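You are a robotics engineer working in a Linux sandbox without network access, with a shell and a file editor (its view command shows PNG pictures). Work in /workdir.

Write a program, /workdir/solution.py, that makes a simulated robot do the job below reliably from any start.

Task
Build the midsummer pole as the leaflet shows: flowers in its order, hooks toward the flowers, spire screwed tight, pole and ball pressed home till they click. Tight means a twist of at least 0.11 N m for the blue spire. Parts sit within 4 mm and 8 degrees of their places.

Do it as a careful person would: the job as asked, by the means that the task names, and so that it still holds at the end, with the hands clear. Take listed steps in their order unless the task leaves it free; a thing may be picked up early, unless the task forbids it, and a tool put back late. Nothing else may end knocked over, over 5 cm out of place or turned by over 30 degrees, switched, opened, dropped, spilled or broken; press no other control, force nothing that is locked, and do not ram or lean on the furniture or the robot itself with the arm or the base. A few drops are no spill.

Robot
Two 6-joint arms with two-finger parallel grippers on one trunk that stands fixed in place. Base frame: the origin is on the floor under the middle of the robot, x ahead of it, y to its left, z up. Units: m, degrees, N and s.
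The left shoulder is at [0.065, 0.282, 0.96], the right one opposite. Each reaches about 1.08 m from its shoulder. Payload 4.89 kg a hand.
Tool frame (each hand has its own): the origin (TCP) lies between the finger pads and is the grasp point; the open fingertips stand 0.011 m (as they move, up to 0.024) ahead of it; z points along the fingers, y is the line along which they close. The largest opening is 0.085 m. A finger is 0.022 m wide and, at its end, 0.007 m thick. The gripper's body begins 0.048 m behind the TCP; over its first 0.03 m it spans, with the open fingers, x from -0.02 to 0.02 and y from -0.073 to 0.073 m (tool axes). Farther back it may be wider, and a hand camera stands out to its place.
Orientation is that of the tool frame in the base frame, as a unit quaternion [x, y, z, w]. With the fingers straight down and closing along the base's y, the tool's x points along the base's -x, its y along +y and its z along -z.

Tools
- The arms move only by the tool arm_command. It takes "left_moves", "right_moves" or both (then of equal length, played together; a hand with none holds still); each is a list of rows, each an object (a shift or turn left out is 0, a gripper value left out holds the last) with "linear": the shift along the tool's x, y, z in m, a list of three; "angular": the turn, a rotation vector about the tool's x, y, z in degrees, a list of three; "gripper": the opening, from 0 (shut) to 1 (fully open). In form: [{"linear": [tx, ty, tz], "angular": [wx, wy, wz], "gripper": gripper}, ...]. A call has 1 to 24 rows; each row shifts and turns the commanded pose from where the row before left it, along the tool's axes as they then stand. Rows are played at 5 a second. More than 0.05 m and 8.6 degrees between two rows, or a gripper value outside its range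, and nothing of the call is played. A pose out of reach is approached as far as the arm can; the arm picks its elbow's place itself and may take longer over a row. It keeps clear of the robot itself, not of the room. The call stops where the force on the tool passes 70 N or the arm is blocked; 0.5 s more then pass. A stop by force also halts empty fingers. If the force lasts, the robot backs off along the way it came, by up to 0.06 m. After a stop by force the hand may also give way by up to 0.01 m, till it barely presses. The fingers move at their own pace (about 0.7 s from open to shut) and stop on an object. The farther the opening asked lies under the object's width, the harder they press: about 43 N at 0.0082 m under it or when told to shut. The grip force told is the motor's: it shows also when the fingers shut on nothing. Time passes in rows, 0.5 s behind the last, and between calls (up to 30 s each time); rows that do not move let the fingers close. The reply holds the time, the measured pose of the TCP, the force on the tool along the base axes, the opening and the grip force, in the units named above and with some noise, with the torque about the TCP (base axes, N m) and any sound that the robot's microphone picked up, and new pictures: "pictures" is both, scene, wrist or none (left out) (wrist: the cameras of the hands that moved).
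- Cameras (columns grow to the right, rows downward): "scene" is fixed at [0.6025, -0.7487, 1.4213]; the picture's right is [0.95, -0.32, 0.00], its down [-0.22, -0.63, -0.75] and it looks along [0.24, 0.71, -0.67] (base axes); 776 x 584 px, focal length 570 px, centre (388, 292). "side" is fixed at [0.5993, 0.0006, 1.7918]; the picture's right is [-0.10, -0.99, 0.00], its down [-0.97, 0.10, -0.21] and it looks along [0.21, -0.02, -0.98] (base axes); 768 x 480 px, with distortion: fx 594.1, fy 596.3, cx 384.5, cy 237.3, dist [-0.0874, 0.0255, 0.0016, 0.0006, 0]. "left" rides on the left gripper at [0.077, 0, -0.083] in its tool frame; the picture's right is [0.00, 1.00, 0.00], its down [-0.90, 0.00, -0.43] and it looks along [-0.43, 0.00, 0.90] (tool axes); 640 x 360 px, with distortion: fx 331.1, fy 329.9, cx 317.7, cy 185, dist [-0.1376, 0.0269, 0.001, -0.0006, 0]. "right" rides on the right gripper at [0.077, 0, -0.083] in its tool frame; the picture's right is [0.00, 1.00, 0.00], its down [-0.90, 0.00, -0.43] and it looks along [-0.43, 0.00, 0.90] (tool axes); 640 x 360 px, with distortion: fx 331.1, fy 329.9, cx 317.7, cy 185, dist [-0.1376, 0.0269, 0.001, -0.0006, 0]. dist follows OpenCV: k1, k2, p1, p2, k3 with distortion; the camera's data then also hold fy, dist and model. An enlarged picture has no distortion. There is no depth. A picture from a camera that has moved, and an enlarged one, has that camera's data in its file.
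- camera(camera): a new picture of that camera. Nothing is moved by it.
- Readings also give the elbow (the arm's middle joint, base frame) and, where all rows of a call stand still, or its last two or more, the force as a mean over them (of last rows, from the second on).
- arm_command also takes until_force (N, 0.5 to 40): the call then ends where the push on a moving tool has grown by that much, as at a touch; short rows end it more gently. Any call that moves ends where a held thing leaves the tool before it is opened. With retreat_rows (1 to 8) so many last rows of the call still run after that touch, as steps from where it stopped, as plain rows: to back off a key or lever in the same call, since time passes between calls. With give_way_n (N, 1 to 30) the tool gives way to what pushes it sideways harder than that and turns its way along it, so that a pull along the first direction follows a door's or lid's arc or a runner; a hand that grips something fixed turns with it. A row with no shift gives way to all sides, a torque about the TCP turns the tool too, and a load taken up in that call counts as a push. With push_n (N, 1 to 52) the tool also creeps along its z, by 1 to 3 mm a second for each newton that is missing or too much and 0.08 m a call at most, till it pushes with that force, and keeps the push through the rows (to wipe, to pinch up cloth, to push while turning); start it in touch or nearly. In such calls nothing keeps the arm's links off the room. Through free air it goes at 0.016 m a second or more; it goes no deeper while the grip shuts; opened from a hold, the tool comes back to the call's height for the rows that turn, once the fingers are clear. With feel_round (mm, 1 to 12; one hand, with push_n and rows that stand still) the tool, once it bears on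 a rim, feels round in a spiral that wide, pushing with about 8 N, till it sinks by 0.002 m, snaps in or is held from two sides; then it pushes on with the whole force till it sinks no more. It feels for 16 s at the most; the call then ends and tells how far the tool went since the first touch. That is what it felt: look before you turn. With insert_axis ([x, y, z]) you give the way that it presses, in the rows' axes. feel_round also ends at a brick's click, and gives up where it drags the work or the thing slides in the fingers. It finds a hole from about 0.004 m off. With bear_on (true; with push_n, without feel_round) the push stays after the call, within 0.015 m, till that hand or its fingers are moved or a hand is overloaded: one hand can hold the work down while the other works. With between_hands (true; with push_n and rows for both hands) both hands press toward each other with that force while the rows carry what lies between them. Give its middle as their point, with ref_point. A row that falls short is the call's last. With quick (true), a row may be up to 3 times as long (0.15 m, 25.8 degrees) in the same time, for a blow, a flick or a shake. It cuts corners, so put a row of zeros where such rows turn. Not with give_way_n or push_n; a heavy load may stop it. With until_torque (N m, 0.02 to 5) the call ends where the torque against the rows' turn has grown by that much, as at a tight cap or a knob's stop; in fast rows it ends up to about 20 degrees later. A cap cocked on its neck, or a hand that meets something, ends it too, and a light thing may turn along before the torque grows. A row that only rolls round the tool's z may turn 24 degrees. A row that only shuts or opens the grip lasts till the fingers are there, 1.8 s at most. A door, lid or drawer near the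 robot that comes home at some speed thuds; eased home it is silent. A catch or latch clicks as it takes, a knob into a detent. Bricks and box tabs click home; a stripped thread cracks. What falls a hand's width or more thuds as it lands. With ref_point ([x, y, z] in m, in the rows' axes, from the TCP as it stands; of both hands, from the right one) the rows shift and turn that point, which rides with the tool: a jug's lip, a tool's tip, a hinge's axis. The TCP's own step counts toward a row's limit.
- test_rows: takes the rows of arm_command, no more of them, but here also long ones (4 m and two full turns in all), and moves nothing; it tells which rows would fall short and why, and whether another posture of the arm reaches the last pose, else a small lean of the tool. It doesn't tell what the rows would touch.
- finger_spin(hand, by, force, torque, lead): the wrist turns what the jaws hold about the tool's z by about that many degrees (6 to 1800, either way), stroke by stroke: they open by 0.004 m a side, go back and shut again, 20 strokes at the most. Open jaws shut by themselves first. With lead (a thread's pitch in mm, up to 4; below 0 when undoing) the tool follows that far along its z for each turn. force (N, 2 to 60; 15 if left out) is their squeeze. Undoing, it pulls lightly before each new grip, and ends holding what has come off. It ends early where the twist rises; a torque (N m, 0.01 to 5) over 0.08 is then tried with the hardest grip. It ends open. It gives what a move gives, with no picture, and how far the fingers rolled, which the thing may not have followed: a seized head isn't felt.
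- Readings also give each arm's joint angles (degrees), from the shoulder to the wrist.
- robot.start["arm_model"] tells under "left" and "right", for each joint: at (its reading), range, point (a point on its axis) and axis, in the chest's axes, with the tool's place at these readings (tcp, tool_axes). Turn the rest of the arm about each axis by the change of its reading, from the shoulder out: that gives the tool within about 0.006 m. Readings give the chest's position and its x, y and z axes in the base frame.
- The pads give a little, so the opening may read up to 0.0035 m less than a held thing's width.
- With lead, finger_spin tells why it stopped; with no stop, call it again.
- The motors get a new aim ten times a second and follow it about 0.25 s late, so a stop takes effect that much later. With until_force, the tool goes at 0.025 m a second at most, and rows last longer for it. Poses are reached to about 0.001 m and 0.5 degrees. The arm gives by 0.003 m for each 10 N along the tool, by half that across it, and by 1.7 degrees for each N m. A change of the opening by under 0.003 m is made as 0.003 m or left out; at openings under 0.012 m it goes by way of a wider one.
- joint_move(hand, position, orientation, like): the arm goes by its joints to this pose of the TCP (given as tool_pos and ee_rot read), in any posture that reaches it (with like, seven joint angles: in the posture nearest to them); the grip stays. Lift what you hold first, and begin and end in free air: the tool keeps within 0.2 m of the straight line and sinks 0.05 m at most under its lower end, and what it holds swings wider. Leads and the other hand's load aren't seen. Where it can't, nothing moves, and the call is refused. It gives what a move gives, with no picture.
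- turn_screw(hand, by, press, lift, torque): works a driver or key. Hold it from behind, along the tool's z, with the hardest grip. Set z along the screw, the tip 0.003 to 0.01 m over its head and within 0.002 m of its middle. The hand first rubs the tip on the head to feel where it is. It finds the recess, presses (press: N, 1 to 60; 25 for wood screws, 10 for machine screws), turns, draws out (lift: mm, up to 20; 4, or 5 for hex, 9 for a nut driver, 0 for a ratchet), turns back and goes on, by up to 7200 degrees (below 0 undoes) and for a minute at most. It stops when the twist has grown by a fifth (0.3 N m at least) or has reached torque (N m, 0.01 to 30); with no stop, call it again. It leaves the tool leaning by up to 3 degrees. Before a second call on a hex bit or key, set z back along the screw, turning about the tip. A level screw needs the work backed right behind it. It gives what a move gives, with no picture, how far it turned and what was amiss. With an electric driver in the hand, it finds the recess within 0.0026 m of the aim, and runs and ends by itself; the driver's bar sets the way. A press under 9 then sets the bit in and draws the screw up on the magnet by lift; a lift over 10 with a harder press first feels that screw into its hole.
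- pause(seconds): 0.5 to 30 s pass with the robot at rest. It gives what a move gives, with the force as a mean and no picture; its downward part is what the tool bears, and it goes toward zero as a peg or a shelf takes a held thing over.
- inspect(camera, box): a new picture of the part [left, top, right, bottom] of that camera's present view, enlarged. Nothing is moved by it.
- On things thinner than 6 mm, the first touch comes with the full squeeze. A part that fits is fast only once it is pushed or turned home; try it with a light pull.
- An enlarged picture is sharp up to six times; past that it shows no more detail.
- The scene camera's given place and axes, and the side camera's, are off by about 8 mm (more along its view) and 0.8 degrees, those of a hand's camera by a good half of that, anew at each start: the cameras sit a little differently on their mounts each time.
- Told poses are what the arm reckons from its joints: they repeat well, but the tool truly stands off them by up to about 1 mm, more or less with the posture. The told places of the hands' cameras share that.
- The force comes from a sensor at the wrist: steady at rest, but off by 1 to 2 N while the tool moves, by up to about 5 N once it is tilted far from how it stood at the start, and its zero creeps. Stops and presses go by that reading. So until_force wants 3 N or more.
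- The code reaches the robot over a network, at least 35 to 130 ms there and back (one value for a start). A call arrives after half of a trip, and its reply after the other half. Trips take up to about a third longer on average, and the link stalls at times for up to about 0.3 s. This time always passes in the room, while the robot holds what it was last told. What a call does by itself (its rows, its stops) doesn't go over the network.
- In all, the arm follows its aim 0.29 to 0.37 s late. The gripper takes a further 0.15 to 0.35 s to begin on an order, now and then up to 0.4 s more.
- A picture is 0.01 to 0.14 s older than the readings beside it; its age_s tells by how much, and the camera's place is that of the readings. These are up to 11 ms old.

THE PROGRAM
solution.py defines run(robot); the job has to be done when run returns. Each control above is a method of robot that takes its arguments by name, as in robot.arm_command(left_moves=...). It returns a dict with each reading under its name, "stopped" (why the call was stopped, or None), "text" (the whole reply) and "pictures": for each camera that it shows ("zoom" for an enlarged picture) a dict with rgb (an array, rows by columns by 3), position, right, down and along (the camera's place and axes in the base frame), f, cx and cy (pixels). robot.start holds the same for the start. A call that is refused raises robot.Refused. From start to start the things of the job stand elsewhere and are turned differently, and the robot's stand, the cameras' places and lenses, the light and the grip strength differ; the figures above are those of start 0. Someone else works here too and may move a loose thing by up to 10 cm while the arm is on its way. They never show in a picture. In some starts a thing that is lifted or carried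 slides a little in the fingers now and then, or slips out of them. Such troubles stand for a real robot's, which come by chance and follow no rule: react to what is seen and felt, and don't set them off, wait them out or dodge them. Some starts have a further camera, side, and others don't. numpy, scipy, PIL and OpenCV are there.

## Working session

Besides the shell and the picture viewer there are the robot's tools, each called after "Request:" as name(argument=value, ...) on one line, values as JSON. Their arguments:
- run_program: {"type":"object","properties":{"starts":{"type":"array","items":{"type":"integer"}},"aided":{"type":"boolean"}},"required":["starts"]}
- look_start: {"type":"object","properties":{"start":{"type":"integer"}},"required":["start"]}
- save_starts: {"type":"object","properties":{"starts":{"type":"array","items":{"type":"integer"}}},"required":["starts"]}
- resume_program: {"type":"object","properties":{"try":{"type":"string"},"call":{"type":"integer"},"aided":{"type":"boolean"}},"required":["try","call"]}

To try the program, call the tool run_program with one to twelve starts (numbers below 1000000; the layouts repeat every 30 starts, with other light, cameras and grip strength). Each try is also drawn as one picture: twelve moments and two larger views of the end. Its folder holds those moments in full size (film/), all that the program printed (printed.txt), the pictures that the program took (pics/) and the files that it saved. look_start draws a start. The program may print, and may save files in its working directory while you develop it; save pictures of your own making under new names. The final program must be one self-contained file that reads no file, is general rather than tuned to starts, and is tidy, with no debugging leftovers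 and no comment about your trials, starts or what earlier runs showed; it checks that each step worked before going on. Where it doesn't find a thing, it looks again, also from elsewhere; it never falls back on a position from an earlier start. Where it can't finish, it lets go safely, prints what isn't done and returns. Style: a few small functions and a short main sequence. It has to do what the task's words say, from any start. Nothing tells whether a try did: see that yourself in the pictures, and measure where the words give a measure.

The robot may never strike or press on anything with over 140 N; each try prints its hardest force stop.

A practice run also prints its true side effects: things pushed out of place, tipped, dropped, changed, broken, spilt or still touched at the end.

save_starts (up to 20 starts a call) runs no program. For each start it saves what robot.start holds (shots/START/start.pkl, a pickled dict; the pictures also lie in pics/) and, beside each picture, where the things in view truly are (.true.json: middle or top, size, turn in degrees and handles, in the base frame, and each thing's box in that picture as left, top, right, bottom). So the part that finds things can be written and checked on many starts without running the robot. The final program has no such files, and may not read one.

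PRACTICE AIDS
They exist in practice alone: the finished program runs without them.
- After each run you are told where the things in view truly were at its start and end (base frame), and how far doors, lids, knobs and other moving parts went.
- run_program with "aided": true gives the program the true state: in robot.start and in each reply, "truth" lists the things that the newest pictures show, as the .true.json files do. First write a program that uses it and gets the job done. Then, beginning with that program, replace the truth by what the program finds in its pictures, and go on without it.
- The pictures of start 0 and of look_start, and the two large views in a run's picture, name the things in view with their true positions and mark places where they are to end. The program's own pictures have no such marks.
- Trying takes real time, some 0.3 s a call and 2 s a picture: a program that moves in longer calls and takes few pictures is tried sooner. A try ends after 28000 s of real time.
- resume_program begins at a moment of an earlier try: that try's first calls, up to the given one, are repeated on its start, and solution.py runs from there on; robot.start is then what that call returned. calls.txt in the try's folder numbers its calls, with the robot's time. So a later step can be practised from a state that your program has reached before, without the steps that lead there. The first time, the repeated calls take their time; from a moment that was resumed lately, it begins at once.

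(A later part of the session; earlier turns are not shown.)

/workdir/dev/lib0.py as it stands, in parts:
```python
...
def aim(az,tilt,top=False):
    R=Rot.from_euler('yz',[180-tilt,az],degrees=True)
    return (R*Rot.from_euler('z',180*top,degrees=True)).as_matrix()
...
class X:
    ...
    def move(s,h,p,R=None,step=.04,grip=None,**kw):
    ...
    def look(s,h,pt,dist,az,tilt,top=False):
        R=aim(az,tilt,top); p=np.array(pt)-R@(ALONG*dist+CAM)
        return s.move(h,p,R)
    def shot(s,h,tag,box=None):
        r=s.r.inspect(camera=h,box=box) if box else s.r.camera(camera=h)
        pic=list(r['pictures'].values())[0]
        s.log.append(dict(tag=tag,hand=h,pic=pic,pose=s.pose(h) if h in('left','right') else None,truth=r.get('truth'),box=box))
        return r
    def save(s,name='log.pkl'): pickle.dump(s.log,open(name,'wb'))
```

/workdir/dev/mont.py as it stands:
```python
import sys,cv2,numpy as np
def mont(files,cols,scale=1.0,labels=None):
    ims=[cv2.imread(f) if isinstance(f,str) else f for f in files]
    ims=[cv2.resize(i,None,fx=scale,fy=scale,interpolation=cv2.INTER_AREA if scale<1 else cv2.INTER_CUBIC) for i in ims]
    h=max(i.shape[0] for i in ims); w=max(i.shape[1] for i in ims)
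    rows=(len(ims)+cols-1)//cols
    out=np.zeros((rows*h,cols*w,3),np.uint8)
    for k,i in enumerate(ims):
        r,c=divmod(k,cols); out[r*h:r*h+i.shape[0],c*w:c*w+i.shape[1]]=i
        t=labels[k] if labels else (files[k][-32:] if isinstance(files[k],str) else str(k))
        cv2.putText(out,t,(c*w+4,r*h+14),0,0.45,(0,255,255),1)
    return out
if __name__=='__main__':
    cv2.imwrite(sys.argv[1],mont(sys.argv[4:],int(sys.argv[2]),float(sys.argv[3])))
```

Request:
run_program(starts=[0], aided=true)

```text
start 0: the program ran to its end; ended at 38 s after 41 calls; force stops 0; side effects: none; picture: runs/003_start0/film.png
truly, at the start (base frame, m): pole foot middle [0.899, -0.052, 0.752], turned -86.0 degrees; long crossbar middle [0.721, -0.335, 0.747], turned -91.0 degrees; large wreath middle [0.704, 0.333, 0.771], turned -87.0 degrees; large wreath middle [0.708, 0.261, 0.771], turned -87.0 degrees; short crossbar middle [0.827, -0.269, 0.747], turned -92.0 degrees; small wreath middle [0.711, 0.189, 0.766], turned -87.0 degrees; small wreath middle [0.715, 0.117, 0.766], turned -87.0 degrees; pole sleeve middle [0.826, -0.376, 0.763], turned -108.0 degrees; white flower middle [0.82, 0.182, 0.775], turned -100.0 degrees; blue flower middle [0.892, 0.257, 0.775], turned -100.0 degrees; yellow flower middle [0.849, 0.353, 0.775], turned -100.0 degrees; pink flower middle [0.882, 0.2, 0.775], turned -100.0 degrees; red flower middle [0.83, 0.239, 0.775], turned -100.0 degrees; purple flower middle [0.84, 0.296, 0.775], turned -100.0 degrees; orange flower middle [0.902, 0.315, 0.775], turned -100.0 degrees; little birch middle [0.927, -0.262, 0.796], turned -86.0 degrees
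truly, at the end (base frame, m): pole foot middle [0.899, -0.052, 0.752], turned -86.0 degrees; long crossbar middle [0.721, -0.335, 0.747], turned -91.0 degrees; large wreath middle [0.704, 0.333, 0.771], turned -87.0 degrees; large wreath middle [0.708, 0.261, 0.771], turned -87.0 degrees; short crossbar middle [0.827, -0.269, 0.747], turned -92.0 degrees; small wreath middle [0.711, 0.189, 0.766], turned -87.0 degrees; small wreath middle [0.715, 0.117, 0.766], turned -87.0 degrees; pole sleeve middle [0.826, -0.376, 0.763], turned -108.0 degrees; white flower middle [0.82, 0.182, 0.775], turned -100.0 degrees; blue flower middle [0.892, 0.257, 0.775], turned -100.0 degrees; yellow flower middle [0.849, 0.353, 0.775], turned -100.0 degrees; pink flower middle [0.882, 0.2, 0.775], turned -100.0 degrees; red flower middle [0.83, 0.239, 0.775], turned -100.0 degrees; purple flower middle [0.84, 0.296, 0.775], turned -100.0 degrees; orange flower middle [0.902, 0.315, 0.775], turned -100.0 degrees; little birch middle [0.927, -0.262, 0.796], turned -86.0 degrees
.9, 83.6, -6.3] [-0.1, -1.6, 0.9] [0.18, 0.15, 0.11]
[{'name': 'pole foot', 'centre': [0.899, -0.052, 0.752], 'size': [0.27, 0.136, 0.024], 'yaw': -86.0, 'tilt': 0, 'foot_top_z': [0.74, 0.764]}, {'name': 'long crossbar', 'centre': [0.721, -0.335, 0.747], 'size': [0.208, 0.052, 0.014], 'yaw': -91.0, 'tilt': 0, 'foot_top_z': [0.74, 0.754]}, {'name': 'large wreath', 'centre': [0.704, 0.333, 0.771], 'size': [0.05, 0.01, 0.05], 'yaw': -87.0, 'tilt': 0, 'foot_top_z': [0.746, 0.796]}, {'name': 'large wreath', 'centre': [0.708, 0.261, 0.771], 'size': [0.05, 0.01, 0.05], 'yaw': -87.0, 'tilt': 0, 'foot_top_z': [0.746, 0.796]}, {'name': 'short crossbar', 'centre': [0.827, -0.269, 0.747], 'size': [0.108, 0.052, 0.014], 'yaw':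 -92.0, 'tilt': 0, 'foot_top_z': [0.74, 0.754]}, {'name': 'small wreath', 'centre': [0.711, 0.189, 0.766], 'size': [0.041, 0.01, 0.041], 'yaw': -87.0, 'tilt': 0, 'foot_top_z': [0.746, 0.787]}, {'name': 'small wreath', 'centre': [0.715, 0.117, 0.766], 'size': [0.041, 0.01, 0.041], 'yaw': -87.0, 'tilt': 0, 'foot_top_z': [0.746, 0.787]}, {'name': 'pole sleeve', 'centre': [0.826, -0.376, 0.763], 'size': [0.024, 0.024, 0.046], 'yaw': -108.0, 'tilt': 0, 'foot_top_z': [0.74, 0.786]}, {'name': 'white flower', 'centre': [0.82, 0.182, 0.775], 'size': [0.026, 0.026, 0.058], 'yaw': -100.0, 'tilt': 0, 'foot_top_z': [0.746, 0.804]}, {'name': 'blue flower', 'centre': [0.892, 0.257, 0.775], 'size': [0.026, 0.026, 0.058], 'yaw': -100.0, 'tilt': 0, 'foot_top_z': [0.746, 0.804]}, {'name': 'yellow flower', 'centre': [0.849, 0.353, 0.775], 'size': [0.026, 0.026, 0.058], 'yaw': -100.0, 'tilt': 0, 'foot_top_z': [0.746, 0.804]}, {'name': 'pink flower', 'centre': [0.882, 0.2, 0.775], 'size': [0.026, 0.026, 0.058], 'yaw': -100.0, 'tilt': 0, 'foot_top_z': [0.746, 0.804]}, {'name': 'red flower', 'centre': [0.83, 0.239, 0.775], 'size': [0.026, 0.026, 0.058], 'yaw': -100.0, 'tilt': 0, 'foot_top_z': [0.746, 0.804]}, {'name': 'purple flower', 'centre': [0.84, 0.296, 0.775], 'size': [0.026, 0.026, 0.058], 'yaw': -100.0, 'tilt': 0, 'foot_top_z': [0.746, 0.804]}, {'name': 'orange flower', 'centre': [0.902, 0.315, 0.775], 'size': [0.026, 0.026, 0.058], 'yaw': -100.0, 'tilt': 0, 'foot_top_z': [0.746, 0.804]}, {'name': 'little birch', 'centre': [0.927, -0.262, 0.796], 'size': [0.034, 0.034, 0.1], 'yaw': -86.0, 'tilt': 0, 'foot_top_z': [0.746, 0.846]}]
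move right n 6 t 37.4 err [ 0.    0.4  -0.15] 0.26 None [-3.9, 29.9, 0.0, 89.7, 119.4, 89.9, -3.8] [0.1, 0.3, -0.2] [-0.03, 0.03, 0.0]
```

```bash
cd /workdir; grep -v "^\[{" runs/003_start0/printed.txt | cut -c1-200; ls runs/003_start0 runs/003_start0/pics | tr '\n' ' '; cd runs/003_start0/pics; python3 ../../../dev/mont.py ../../../dev/m1.png 3 1 $(ls 0*.png | grep -v 000_ | sed -n '1,3p;4p;6p;10,15p;24,25p')
```

```text
/workdir/runs/003_start0
move right n 5 t 1.7 err [0.5 0.3 0.5] 0.23 None [-12.3, 5.8, 0.0, 97.6, 103.2, 89.9, -12.3] [0.1, 0.6, 0.1] [-0.09, 0.03, -0.01]
move left n 6 t 3.8 err [-0.4219  0.3    -0.0192] 0.13 None [2.7, 42.7, 0.0, 57.2, 124.9, 91.3, 2.6] [0.7, -0.2, -1.4] [0.0, -0.03, 0.04]
taken
move left n 8 t 6.2 err [-0.6937 -0.1192  0.3843] 0.29 None [20.1, 53.0, 0.0, 45.0, 107.7, 88.4, -10.0] [0.0, 0.1, 0.1] [-0.03, 0.01, 0.01]
move left n 6 t 8.3 err [ 0.4023  0.4896 -0.3857] 0.26 None [9.9, 51.8, 0.0, 57.2, 122.0, 68.3, -57.5] [-0.5, -0.8, -0.8] [0.04, -0.1, 0.1]
move left n 11 t 11.3 err [ 0.5444 -0.6271  0.3142] 0.26 None [30.9, 51.4, 0.0, 63.9, 139.2, 109.3, 36.8] [0.8, -0.6, -1.1] [0.05, -0.01, 0.07]
move left n 6 t 13.3 err [-0.6012  0.1389 -0.2478] 0.16 None [18.0, 48.0, 0.0, 85.3, 172.6, 82.5, -9.1] [0.6, -1.4, -1.2] [0.07, -0.1, 0.16]
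move left n 6 t 15.5 err [-0.1205  0.6952  0.0568] 0.28 None [1.9, 39.6, 0.0, 95.8, 165.0, 85.8, -7.0] [0.7, -0.6, -0.8] [0.03, -0.01, 0.07]
move left n 4 t 17.1 err [ 0.1164 -0.2     0.1163] 0.17 None [7.1, 29.7, 0.0, 117.9, 177.5, 93.7, 6.1] [0.4, -0.6, -0.9] [0.06, -0.04, 0.09]
move left n 5 t 18.9 err [-0.488  -0.6971 -0.9241] 0.56 None [17.9, 38.9, 0.0, 101.0, 169.1, 84.4, -10.8] [0.6, -0.8, -1.2] [0.03, -0.04, 0.07]
move left n 10 t 21.6 err [-0.7  1.4 -2.1] 0.58 None [-7.2, 6.0, 0.0, 97.8, 104.1, 89.5, -7.3] [0.4, 0.8, -0.1] [-0.12, 0.04, -0.02]
move right n 10 t 25.2 err [-0.1937 -0.1808 -0.2157] 0.19 None [12.9, 45.2, 0.0, 59.3, 114.0, 86.9, -16.8] [-0.3, -0.7, 0.5] [0.1, -0.02, 0.0]
move right n 6 t 28.1 err [ 0.4023 -0.0896  0.3143] 0.31 None [2.5, 47.0, 0.0, 65.2, 122.6, 67.1, -65.5] [0.0, -0.3, 0.2] [0.06, 0.03, -0.01]
move right n 11 t 31.1 err [-0.8556  0.4271 -0.0858] 0.45 None [23.8, 43.6, 0.0, 78.8, 147.8, 106.0, 30.1] [0.5, -1.7, 1.0] [0.24, 0.16, 0.1]
move right n 6 t 33.1 err [-0.1012 -0.1389  0.5522] 0.19 None [9.1, 43.4, 0.0, 94.5, 176.2, 76.9, -16.3] [0.1, -0.5, 1.0] [0.04, 0.15, 0.01]
move right n 8 t 35.5 err [ 0.9121 -0.3    -0.7297] 0.43 None [-8.7, 21.1, 0.0, 116.8, 182.9, 83.6, -6.3] [-0.1, -1.6, 0.9] [0.18, 0.15, 0.11]
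move right n 6 t 37.4 err [ 0.    0.4  -0.15] 0.26 None [-3.9, 29.9, 0.0, 89.7, 119.4, 89.9, -3.8] [0.1, 0.3, -0.2] [-0.03, 0.03, 0.0]
runs/003_start0: calls.txt film film.png log.pkl pics printed.txt solution.py  runs/003_start0/pics: 000_left.json 000_left.png 000_right.json 000_right.png 000_scene.json 000_scene.png 000_side.json 000_side.png 003_left.json 003_left.png 004_zoom.json 004_zoom.png 007_left.json 007_left.png 008_zoom.json 008_zoom.png 010_left.json 010_left.png 011_zoom.json 011_zoom.png 014_left.json 014_left.png 015_zoom.json 015_zoom.png 017_left.json 017_left.png 018_zoom.json 018_zoom.png 020_left.json 020_left.png 021_zoom.json 021_zoom.png 024_left.json 024_left.png 025_zoom.json 025_zoom.png 027_left.json 027_left.png 031_right.json 031_right.png 032_zoom.json 032_zoom.png 034_right.json 034_right.png 035_zoom.json 035_zoom.png 038_right.json 038_right.png 039_zoom.json 039_zoom.png 041_right.json 041_right.png 042_zoom.json 042_zoom.png 044_right.json 044_right.png 047_right.json 047_right.png 
```

View /workdir/dev/m1.png

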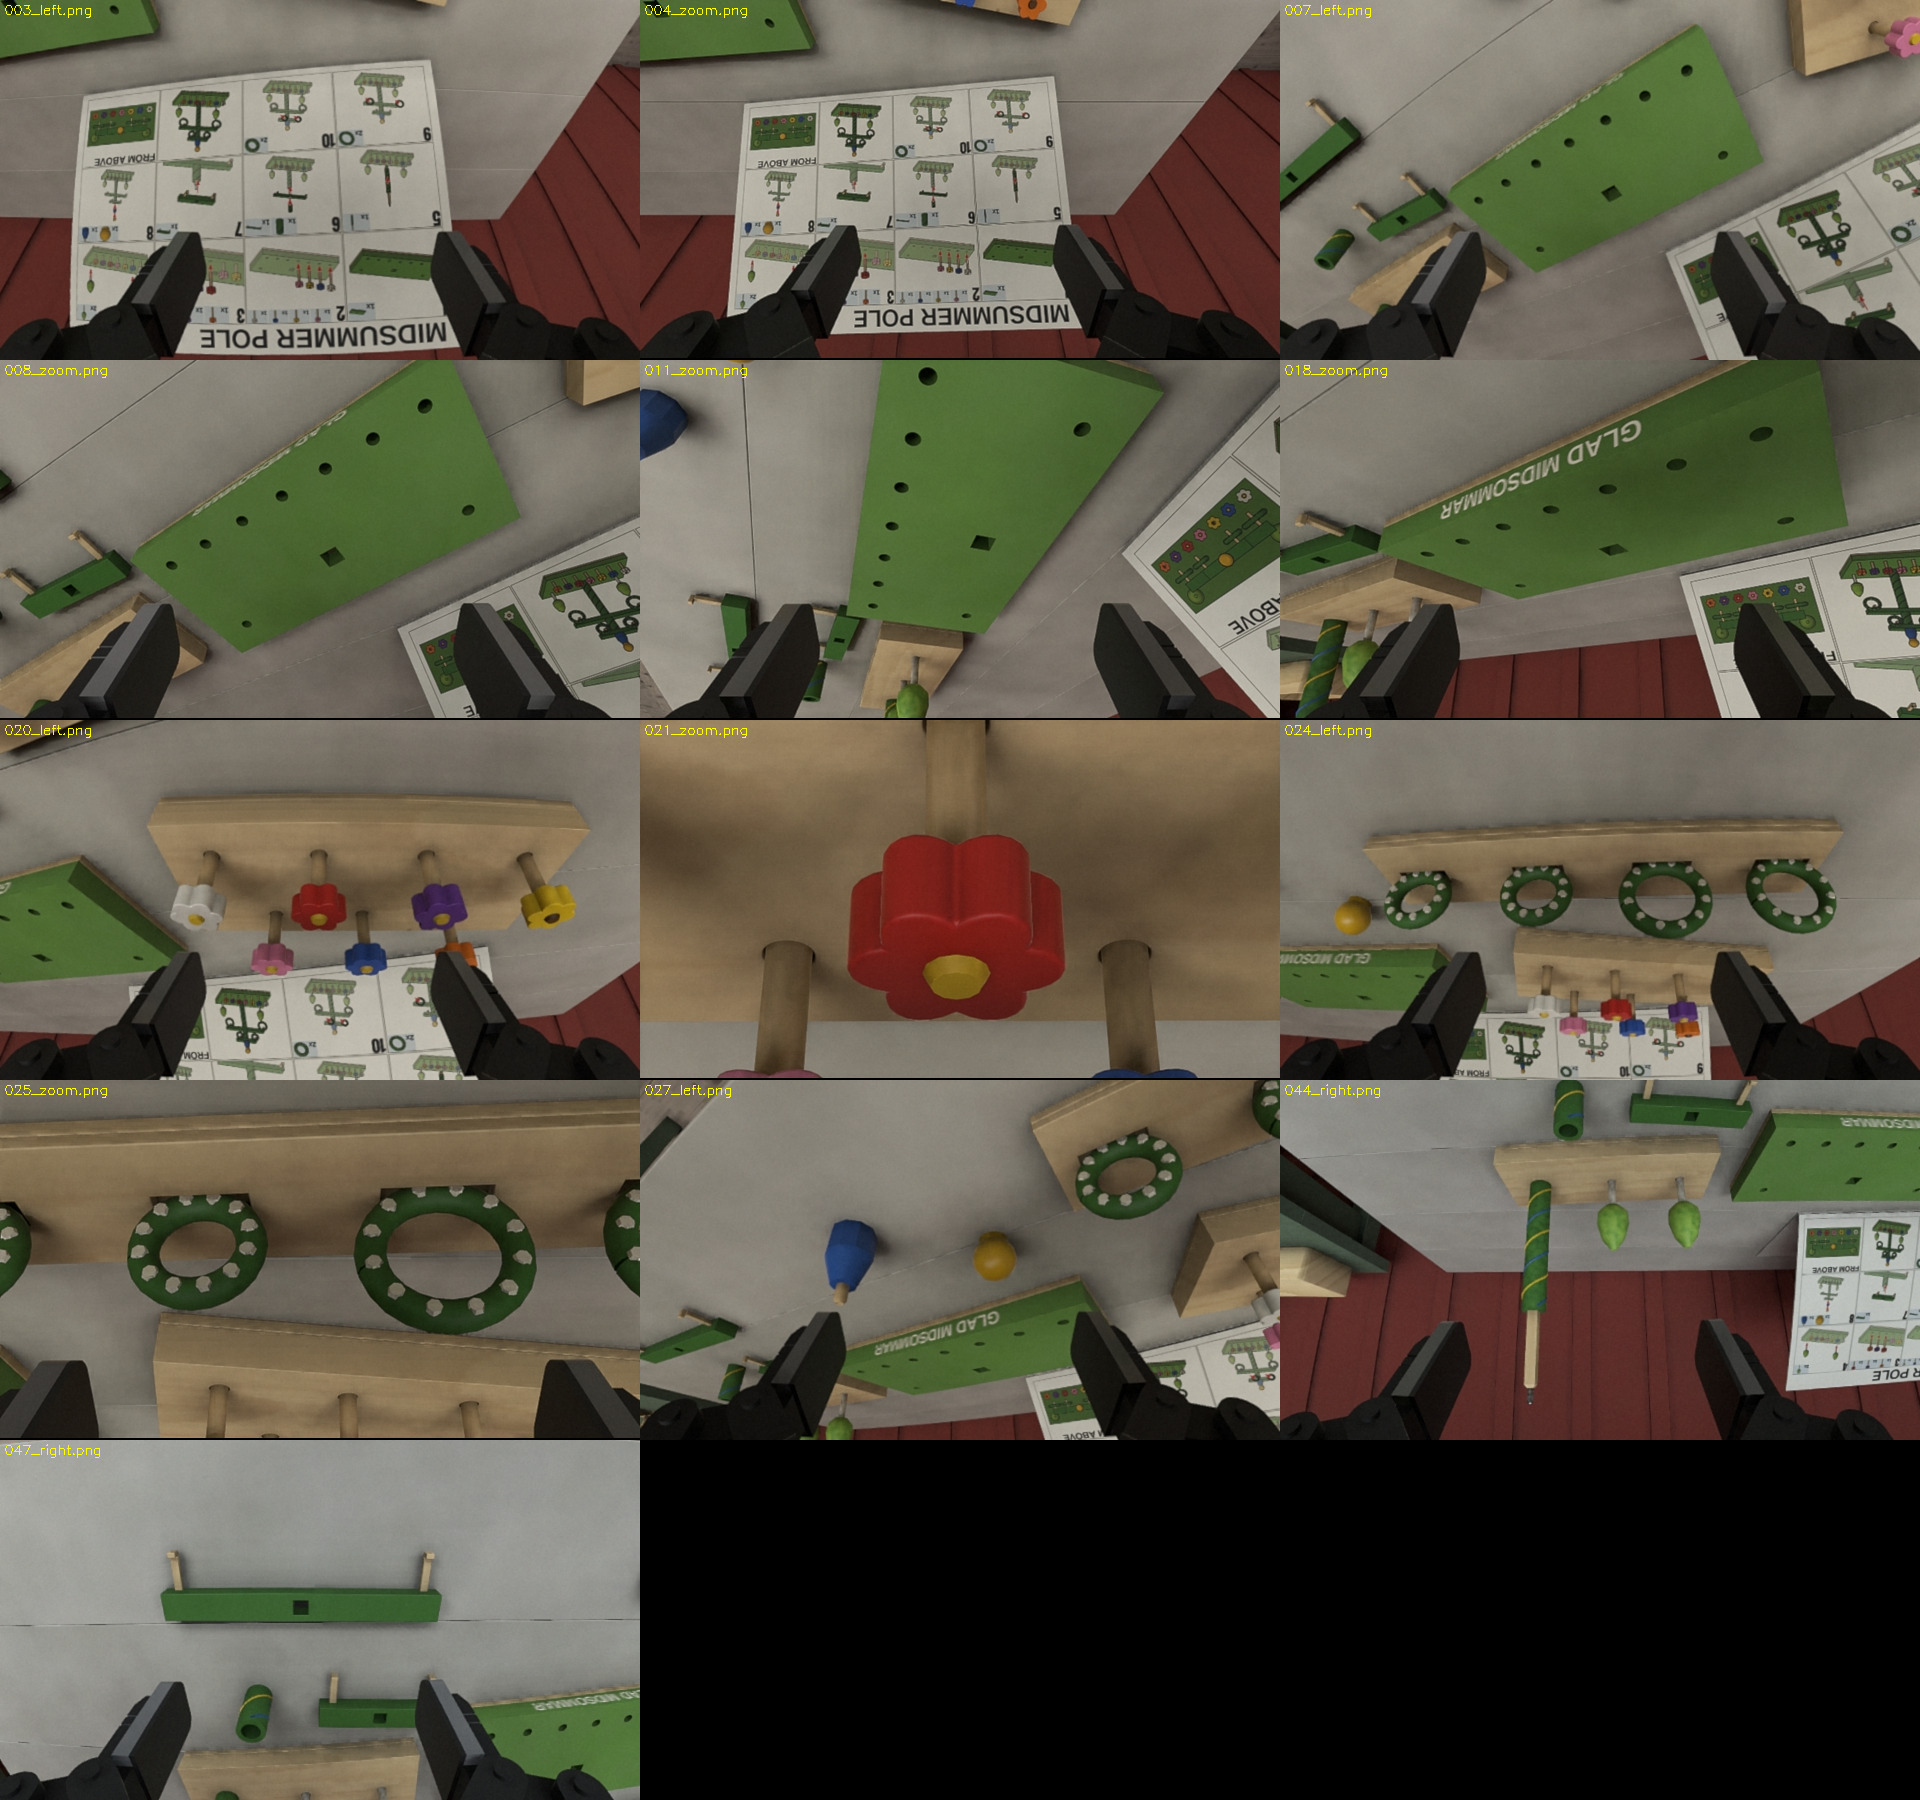

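```bash
cd /workdir; cat > dev/cal0.py <<'EOF'
import numpy as np,pickle,cv2,sys
from scipy.spatial.transform import Rotation as Rot
from scipy.optimize import least_squares
np.set_printoptions(precision=4,suppress=True,linewidth=200)
def holes(pic):
    im=pic['rgb'].astype(np.float32); r,g,b=cv2.split(cv2.GaussianBlur(im,(0,0),.7))
    green=((g>r*1.15)&(g>b*1.3)).astype(np.uint8)
    bg=cv2.medianBlur(g.astype(np.uint8),61).astype(np.float32)+1
    top=(green>0)&(g/bg>.85)
    n,lab,st,_=cv2.connectedComponentsWithStats(top.astype(np.uint8),connectivity=4)
    k=1+np.argmax(st[1:,4]); face=(lab==k).astype(np.uint8)
    cs,hi=cv2.findContours(face,cv2.RETR_CCOMP,cv2.CHAIN_APPROX_NONE)
    out=[]
    for c,h in zip(cs,hi[0]):
        if h[3]<0 or cv2.contourArea(c)<20: continue
        m=np.zeros(face.shape,np.uint8); cv2.drawContours(m,[c],0,1,-1)
        m2=cv2.dilate(m,np.ones((3,3)))
        d=1-g/bg; inner=cv2.erode(m,np.ones((5,5)))
        loc=cv2.dilate(d*m,np.ones((5,5)))
        w=np.clip((d/np.maximum(loc,.1)-.3)/.4,0,1)*m2; w[inner>0]=1
        yy,xx=np.mgrid[:face.shape[0],:face.shape[1]]
        out.append(((w*xx).sum()/w.sum(),(w*yy).sum()/w.sum(),w.sum()))
    return np.array(out)
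def camR(pic): return np.array([pic['right'],pic['down'],pic['along']]).T
def rays(pic,uv):
    K=np.array([[pic['f'],0,pic['cx']],[0,pic.get('fy',pic['f']),pic['cy']],[0,0,1.]])
    n=cv2.undistortPoints(np.array(uv,float).reshape(-1,1,2),K,np.array(pic.get('dist',[0]*5),float)).reshape(-1,2)
    return np.c_[n,np.ones(len(n))]
if __name__=='__main__':
    L=pickle.load(open(sys.argv[1],'rb'))
    c=np.array([.899,-.052,.764]); a=np.radians(4); Rf=Rot.from_euler('z',a).as_matrix()
    H0=np.array([[-.046,.036*(3-i),0] for i in range(7)]+[[.04,.105,0],[.04,-.105,0],[.014,0,0]])
    for hand in ('left','right'):
      for tag in ('foot','footz'):
        obs=[]
        for e in L:
            if e['hand']==hand and e['tag']==tag:
                p=e['pic']; h=holes(p); d=rays(p,h[:,:2]); D=d@camR(p).T
                P=p['position']+D*((.764-p['position'][2])/D[:,2])[:,None]
                loc=(P-c)@Rf
                for l,dd in zip(loc,d):
                    k=np.argmin(np.linalg.norm(H0-l,axis=1))
                    if np.linalg.norm(H0[k]-l)<.018: obs.append((p,k,dd[:2]))
        def res(x):
            H=np.c_[x[7:].reshape(-1,2),np.full(10,x[6])]; o=[]
            for p,k,d in obs:
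                R=camR(p); q=(H[k]-p['position']-R@x[:3])@(R@Rot.from_rotvec(x[3:6]).as_matrix())
                o.append((q[:2]/q[2]-d)*q[2]*1000)
            return np.ravel(o)
        s=least_squares(res,np.r_[np.zeros(6),.764,(H0@Rf.T+c)[:,:2].ravel()],x_scale=.001,loss='soft_l1',f_scale=.3)
        print(hand,tag,len(obs),'t mm',s.x[:3]*1000,'rot',np.degrees(s.x[3:6]),'z',s.x[6],'rms',s.fun.std())
        H=s.x[7:].reshape(-1,2); u=H[0]-H[6]; u/=np.linalg.norm(u); print(H[9],np.degrees(np.arctan2(u[1],u[0])),((H-H[9])@np.array([[u[1],-u[0]],u]).T*1000).round(1).tolist())
    print({k:v for k,v in L[3]['pic'].items() if k!='rgb'}); print({k:v for k,v in L[2]['pic'].items() if k!='rgb'})
EOF
python3 dev/cal0.py runs/003_start0/log.pkl
```

```text
left foot 39 t mm [-1.0651  3.7372 -1.542 ] rot [-0.2654  0.3238 -0.0686] z 0.7637868899983062 rms 0.06829373443492251
[ 0.919  -0.0494] 94.22018642038597 [[-65.9, 110.7], [-65.9, 73.7], [-65.9, 36.8], [-65.9, -0.2], [-65.9, -37.1], [-65.9, -74.0], [-65.9, -110.8], [19.9, 104.9], [19.7, -104.9], [0.0, 0.0]]
left footz 39 t mm [-0.3981  3.8888 -0.2181] rot [-0.2805  0.1443  0.0268] z 0.7641135090854996 rms 0.07191819764056942
[ 0.9189 -0.0495] 94.06940778472912 [[-65.5, 110.1], [-65.5, 73.3], [-65.5, 36.5], [-65.5, -0.2], [-65.5, -36.9], [-65.5, -73.6], [-65.5, -110.3], [19.9, 104.2], [19.8, -104.3], [0.0, 0.0]]
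right foot 40 t mm [ 7.2918  0.3671 -1.8229] rot [-0.3087 -0.0917  0.6665] z 0.7638882796668486 rms 0.09681391531537593
[ 0.9188 -0.0515] 93.76938346032246 [[-66.2, 111.3], [-66.1, 74.3], [-66.1, 37.3], [-66.2, 0.2], [-66.2, -36.9], [-66.2, -73.9], [-66.2, -110.9], [20.0, 105.2], [19.9, -105.1], [0.0, 0.0]]
right footz 40 t mm [ 6.2738  0.3502 -0.6791] rot [-0.3489  0.0949  0.5624] z 0.7641122309402675 rms 0.059451390099904446
[ 0.9187 -0.0513] 93.94296268558253 [[-65.8, 110.8], [-65.8, 73.9], [-65.7, 37.0], [-65.8, 0.1], [-65.8, -36.8], [-65.8, -73.6], [-65.8, -110.5], [20.0, 104.8], [19.9, -104.7], [0.0, 0.0]]
{'position': array([0.7483, 0.0344, 1.0089]), 'right': array([0.504 , 0.8637, 0.0007]), 'down': array([ 0.7045, -0.4116,  0.5781]), 'along': array([ 0.4996, -0.2909, -0.816 ]), 'f': 393.9, 'cx': 315.7, 'cy': 186.7, 'age_s': 0.03}
{'position': array([0.7483, 0.0343, 1.009 ]), 'right': array([0.504 , 0.8637, 0.001 ]), 'down': array([ 0.7044, -0.4117,  0.5781]), 'along': array([ 0.4998, -0.2907, -0.8159]), 'f': 331.1, 'cx': 317.7, 'cy': 185.0, 'fy': 329.9, 'dist': array([-0.1376,  0.0269,  0.001 , -0.0006,  0.    ]), 'model': 'radial', 'age_s': 0.013}
```

```bash
cd /workdir; cat dev/lib0.py - > solution.py <<'EOF'
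def run(robot):
    x=X(robot)
    x.move('left',[.65,.1,1.05],aim(0,0))
    x.move('right',[.65,-.35,1.1],aim(90,0))
    x.look('right',[.64,.1,1.12],.36,90,64.6); x.shot('right','grip',[0,0,640,360])
    x.move('left',[.65,.1,1.05],aim(0,0),grip=.3); robot.pause(seconds=1); x.shot('right','grip',[160,30,480,210]);x.shot('left','own',[160,180,480,360])
    x.move('left',[.65,.1,1.05],aim(90,0)); x.shot('right','grip',[160,30,480,210])
    x.move('left',[.65,.1,1.05],aim(90,0),grip=.55); robot.pause(seconds=1); x.shot('right','grip',[160,30,480,210])
    x.move('left',[.65,.1,1.05],aim(90,0),grip=1); robot.pause(seconds=1); x.shot('right','grip',[160,30,480,210])
    x.move('left',[.6,.35,1.05],aim(0,0))
    x.move('right',[.65,-.3,1.05],aim(0,0))
    x.look('right',[.93,-.39,.96],.25,0,55); x.shot('right','poletop',[240,135,400,225]); x.shot('right','pole',[0,0,640,360])
    x.look('right',[.93,-.33,.82],.25,0,45); x.shot('right','birch',[220,125,420,235])
    x.look('right',[.93,-.39,.96],.2,0,10); x.shot('right','poletop2',[240,135,400,225])
    x.look('right',[.71,-.335,.75],.2,0,0); x.shot('right','bar',[80,45,560,315])
    x.look('right',[.70,-.43,.75],.16,90,35); x.shot('right','hook',[240,135,400,225])
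    x.look('right',[.826,-.376,.77],.2,0,0); x.shot('right','sleeve',[240,135,400,225])
    x.look('right',[.71,-.03,.755],.2,20,35); x.shot('right','spire',[80,45,560,315])
    x.save()
    print('.'*1600)
EOF
```

```text
(no output)
```

Request:
run_program(starts=[0])

```text
start 0: the program ran to its end; ended at 44 s after 33 calls; force stops 0; side effects: none; picture: runs/004_start0/film.png
truly, at the start (base frame, m): pole foot middle [0.899, -0.052, 0.752], turned -86.0 degrees; long crossbar middle [0.721, -0.335, 0.747], turned -91.0 degrees; large wreath middle [0.704, 0.333, 0.771], turned -87.0 degrees; large wreath middle [0.708, 0.261, 0.771], turned -87.0 degrees; short crossbar middle [0.827, -0.269, 0.747], turned -92.0 degrees; small wreath middle [0.711, 0.189, 0.766], turned -87.0 degrees; small wreath middle [0.715, 0.117, 0.766], turned -87.0 degrees; pole sleeve middle [0.826, -0.376, 0.763], turned -108.0 degrees; white flower middle [0.82, 0.182, 0.775], turned -100.0 degrees; blue flower middle [0.892, 0.257, 0.775], turned -100.0 degrees; yellow flower middle [0.849, 0.353, 0.775], turned -100.0 degrees; pink flower middle [0.882, 0.2, 0.775], turned -100.0 degrees; red flower middle [0.83, 0.239, 0.775], turned -100.0 degrees; purple flower middle [0.84, 0.296, 0.775], turned -100.0 degrees; orange flower middle [0.902, 0.315, 0.775], turned -100.0 degrees; little birch middle [0.927, -0.262, 0.796], turned -86.0 degrees
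truly, at the end (base frame, m): pole foot middle [0.899, -0.052, 0.752], turned -86.0 degrees; long crossbar middle [0.721, -0.335, 0.747], turned -91.0 degrees; large wreath middle [0.704, 0.333, 0.771], turned -87.0 degrees; large wreath middle [0.708, 0.261, 0.771], turned -87.0 degrees; short crossbar middle [0.827, -0.269, 0.747], turned -92.0 degrees; small wreath middle [0.711, 0.189, 0.766], turned -87.0 degrees; small wreath middle [0.715, 0.117, 0.766], turned -87.0 degrees; pole sleeve middle [0.826, -0.376, 0.763], turned -108.0 degrees; white flower middle [0.82, 0.182, 0.775], turned -100.0 degrees; blue flower middle [0.892, 0.257, 0.775], turned -100.0 degrees; yellow flower middle [0.849, 0.353, 0.775], turned -100.0 degrees; pink flower middle [0.882, 0.2, 0.775], turned -100.0 degrees; red flower middle [0.83, 0.239, 0.775], turned -100.0 degrees; purple flower middle [0.84, 0.296, 0.775], turned -100.0 degrees; orange flower middle [0.902, 0.315, 0.775], turned -100.0 degrees; little birch middle [0.927, -0.262, 0.796], turned -86.0 degrees
9, 0.0, 108.5, 187.5, 81.0, -6.5] [-0.8, -1.8, 1.7] [0.17, 0.2, 0.19]
move right n 4 t 30.5 err [0.6062 0.4    0.3273] 0.69 None [-4.4, 36.2, 0.0, 105.0, 186.7, 86.9, -2.8] [-0.7, -2.0, 1.6] [0.22, 0.15, 0.19]
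move right n 5 t 32.3 err [1.0113 0.4    0.2456] 0.29 None [-7.4, 45.5, 0.0, 41.9, 97.1, 88.8, -7.2] [-0.2, -0.7, 0.0] [0.11, -0.01, 0.0]
move right n 8 t 34.7 err [ 0.4 -0.9  0. ] 0.36 None [-4.5, 31.0, 0.0, 95.9, 126.9, 90.0, -4.8] [0.4, 0.2, 0.3] [0.0, 0.07, 0.0]
move right n 12 t 37.8 err [-0.9     0.0464  0.3352] 0.17 None [-27.2, 38.0, 0.0, 93.8, 114.0, 59.1, -122.1] [0.0, 0.9, 0.3] [-0.09, 0.04, -0.02]
move right n 12 t 41.0 err [ 0.   0.3 -1.7] 0.5 None [-6.7, 43.0, 0.0, 71.5, 114.4, 90.3, -6.5] [0.3, -0.3, 0.0] [0.04, 0.04, -0.01]
move right n 10 t 43.7 err [-0.7673 -1.2319  1.4129] 0.32 None [20.9, 36.2, 0.0, 111.4, 182.5, 90.2, 0.7] [-0.6, -1.4, 1.0] [0.17, 0.05, 0.06]
................................................................................................................................................................................................................................................................................................................................................................................................................................................................................................................................................................................................................................................................................................................................................................................................................................................................................................................................................................................................................................................................................................................................................................................................................................................................................................................................................................................................................................................................................................................................................................................................................................................................
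```

```bash
cd /workdir; d=$(ls -d runs/* | tail -1); cd $d/pics; python3 ../../../dev/mont.py ../../../dev/m1.png 3 1 $(ls 0*.png | grep -v 000_)
```

```text
(no output)
```

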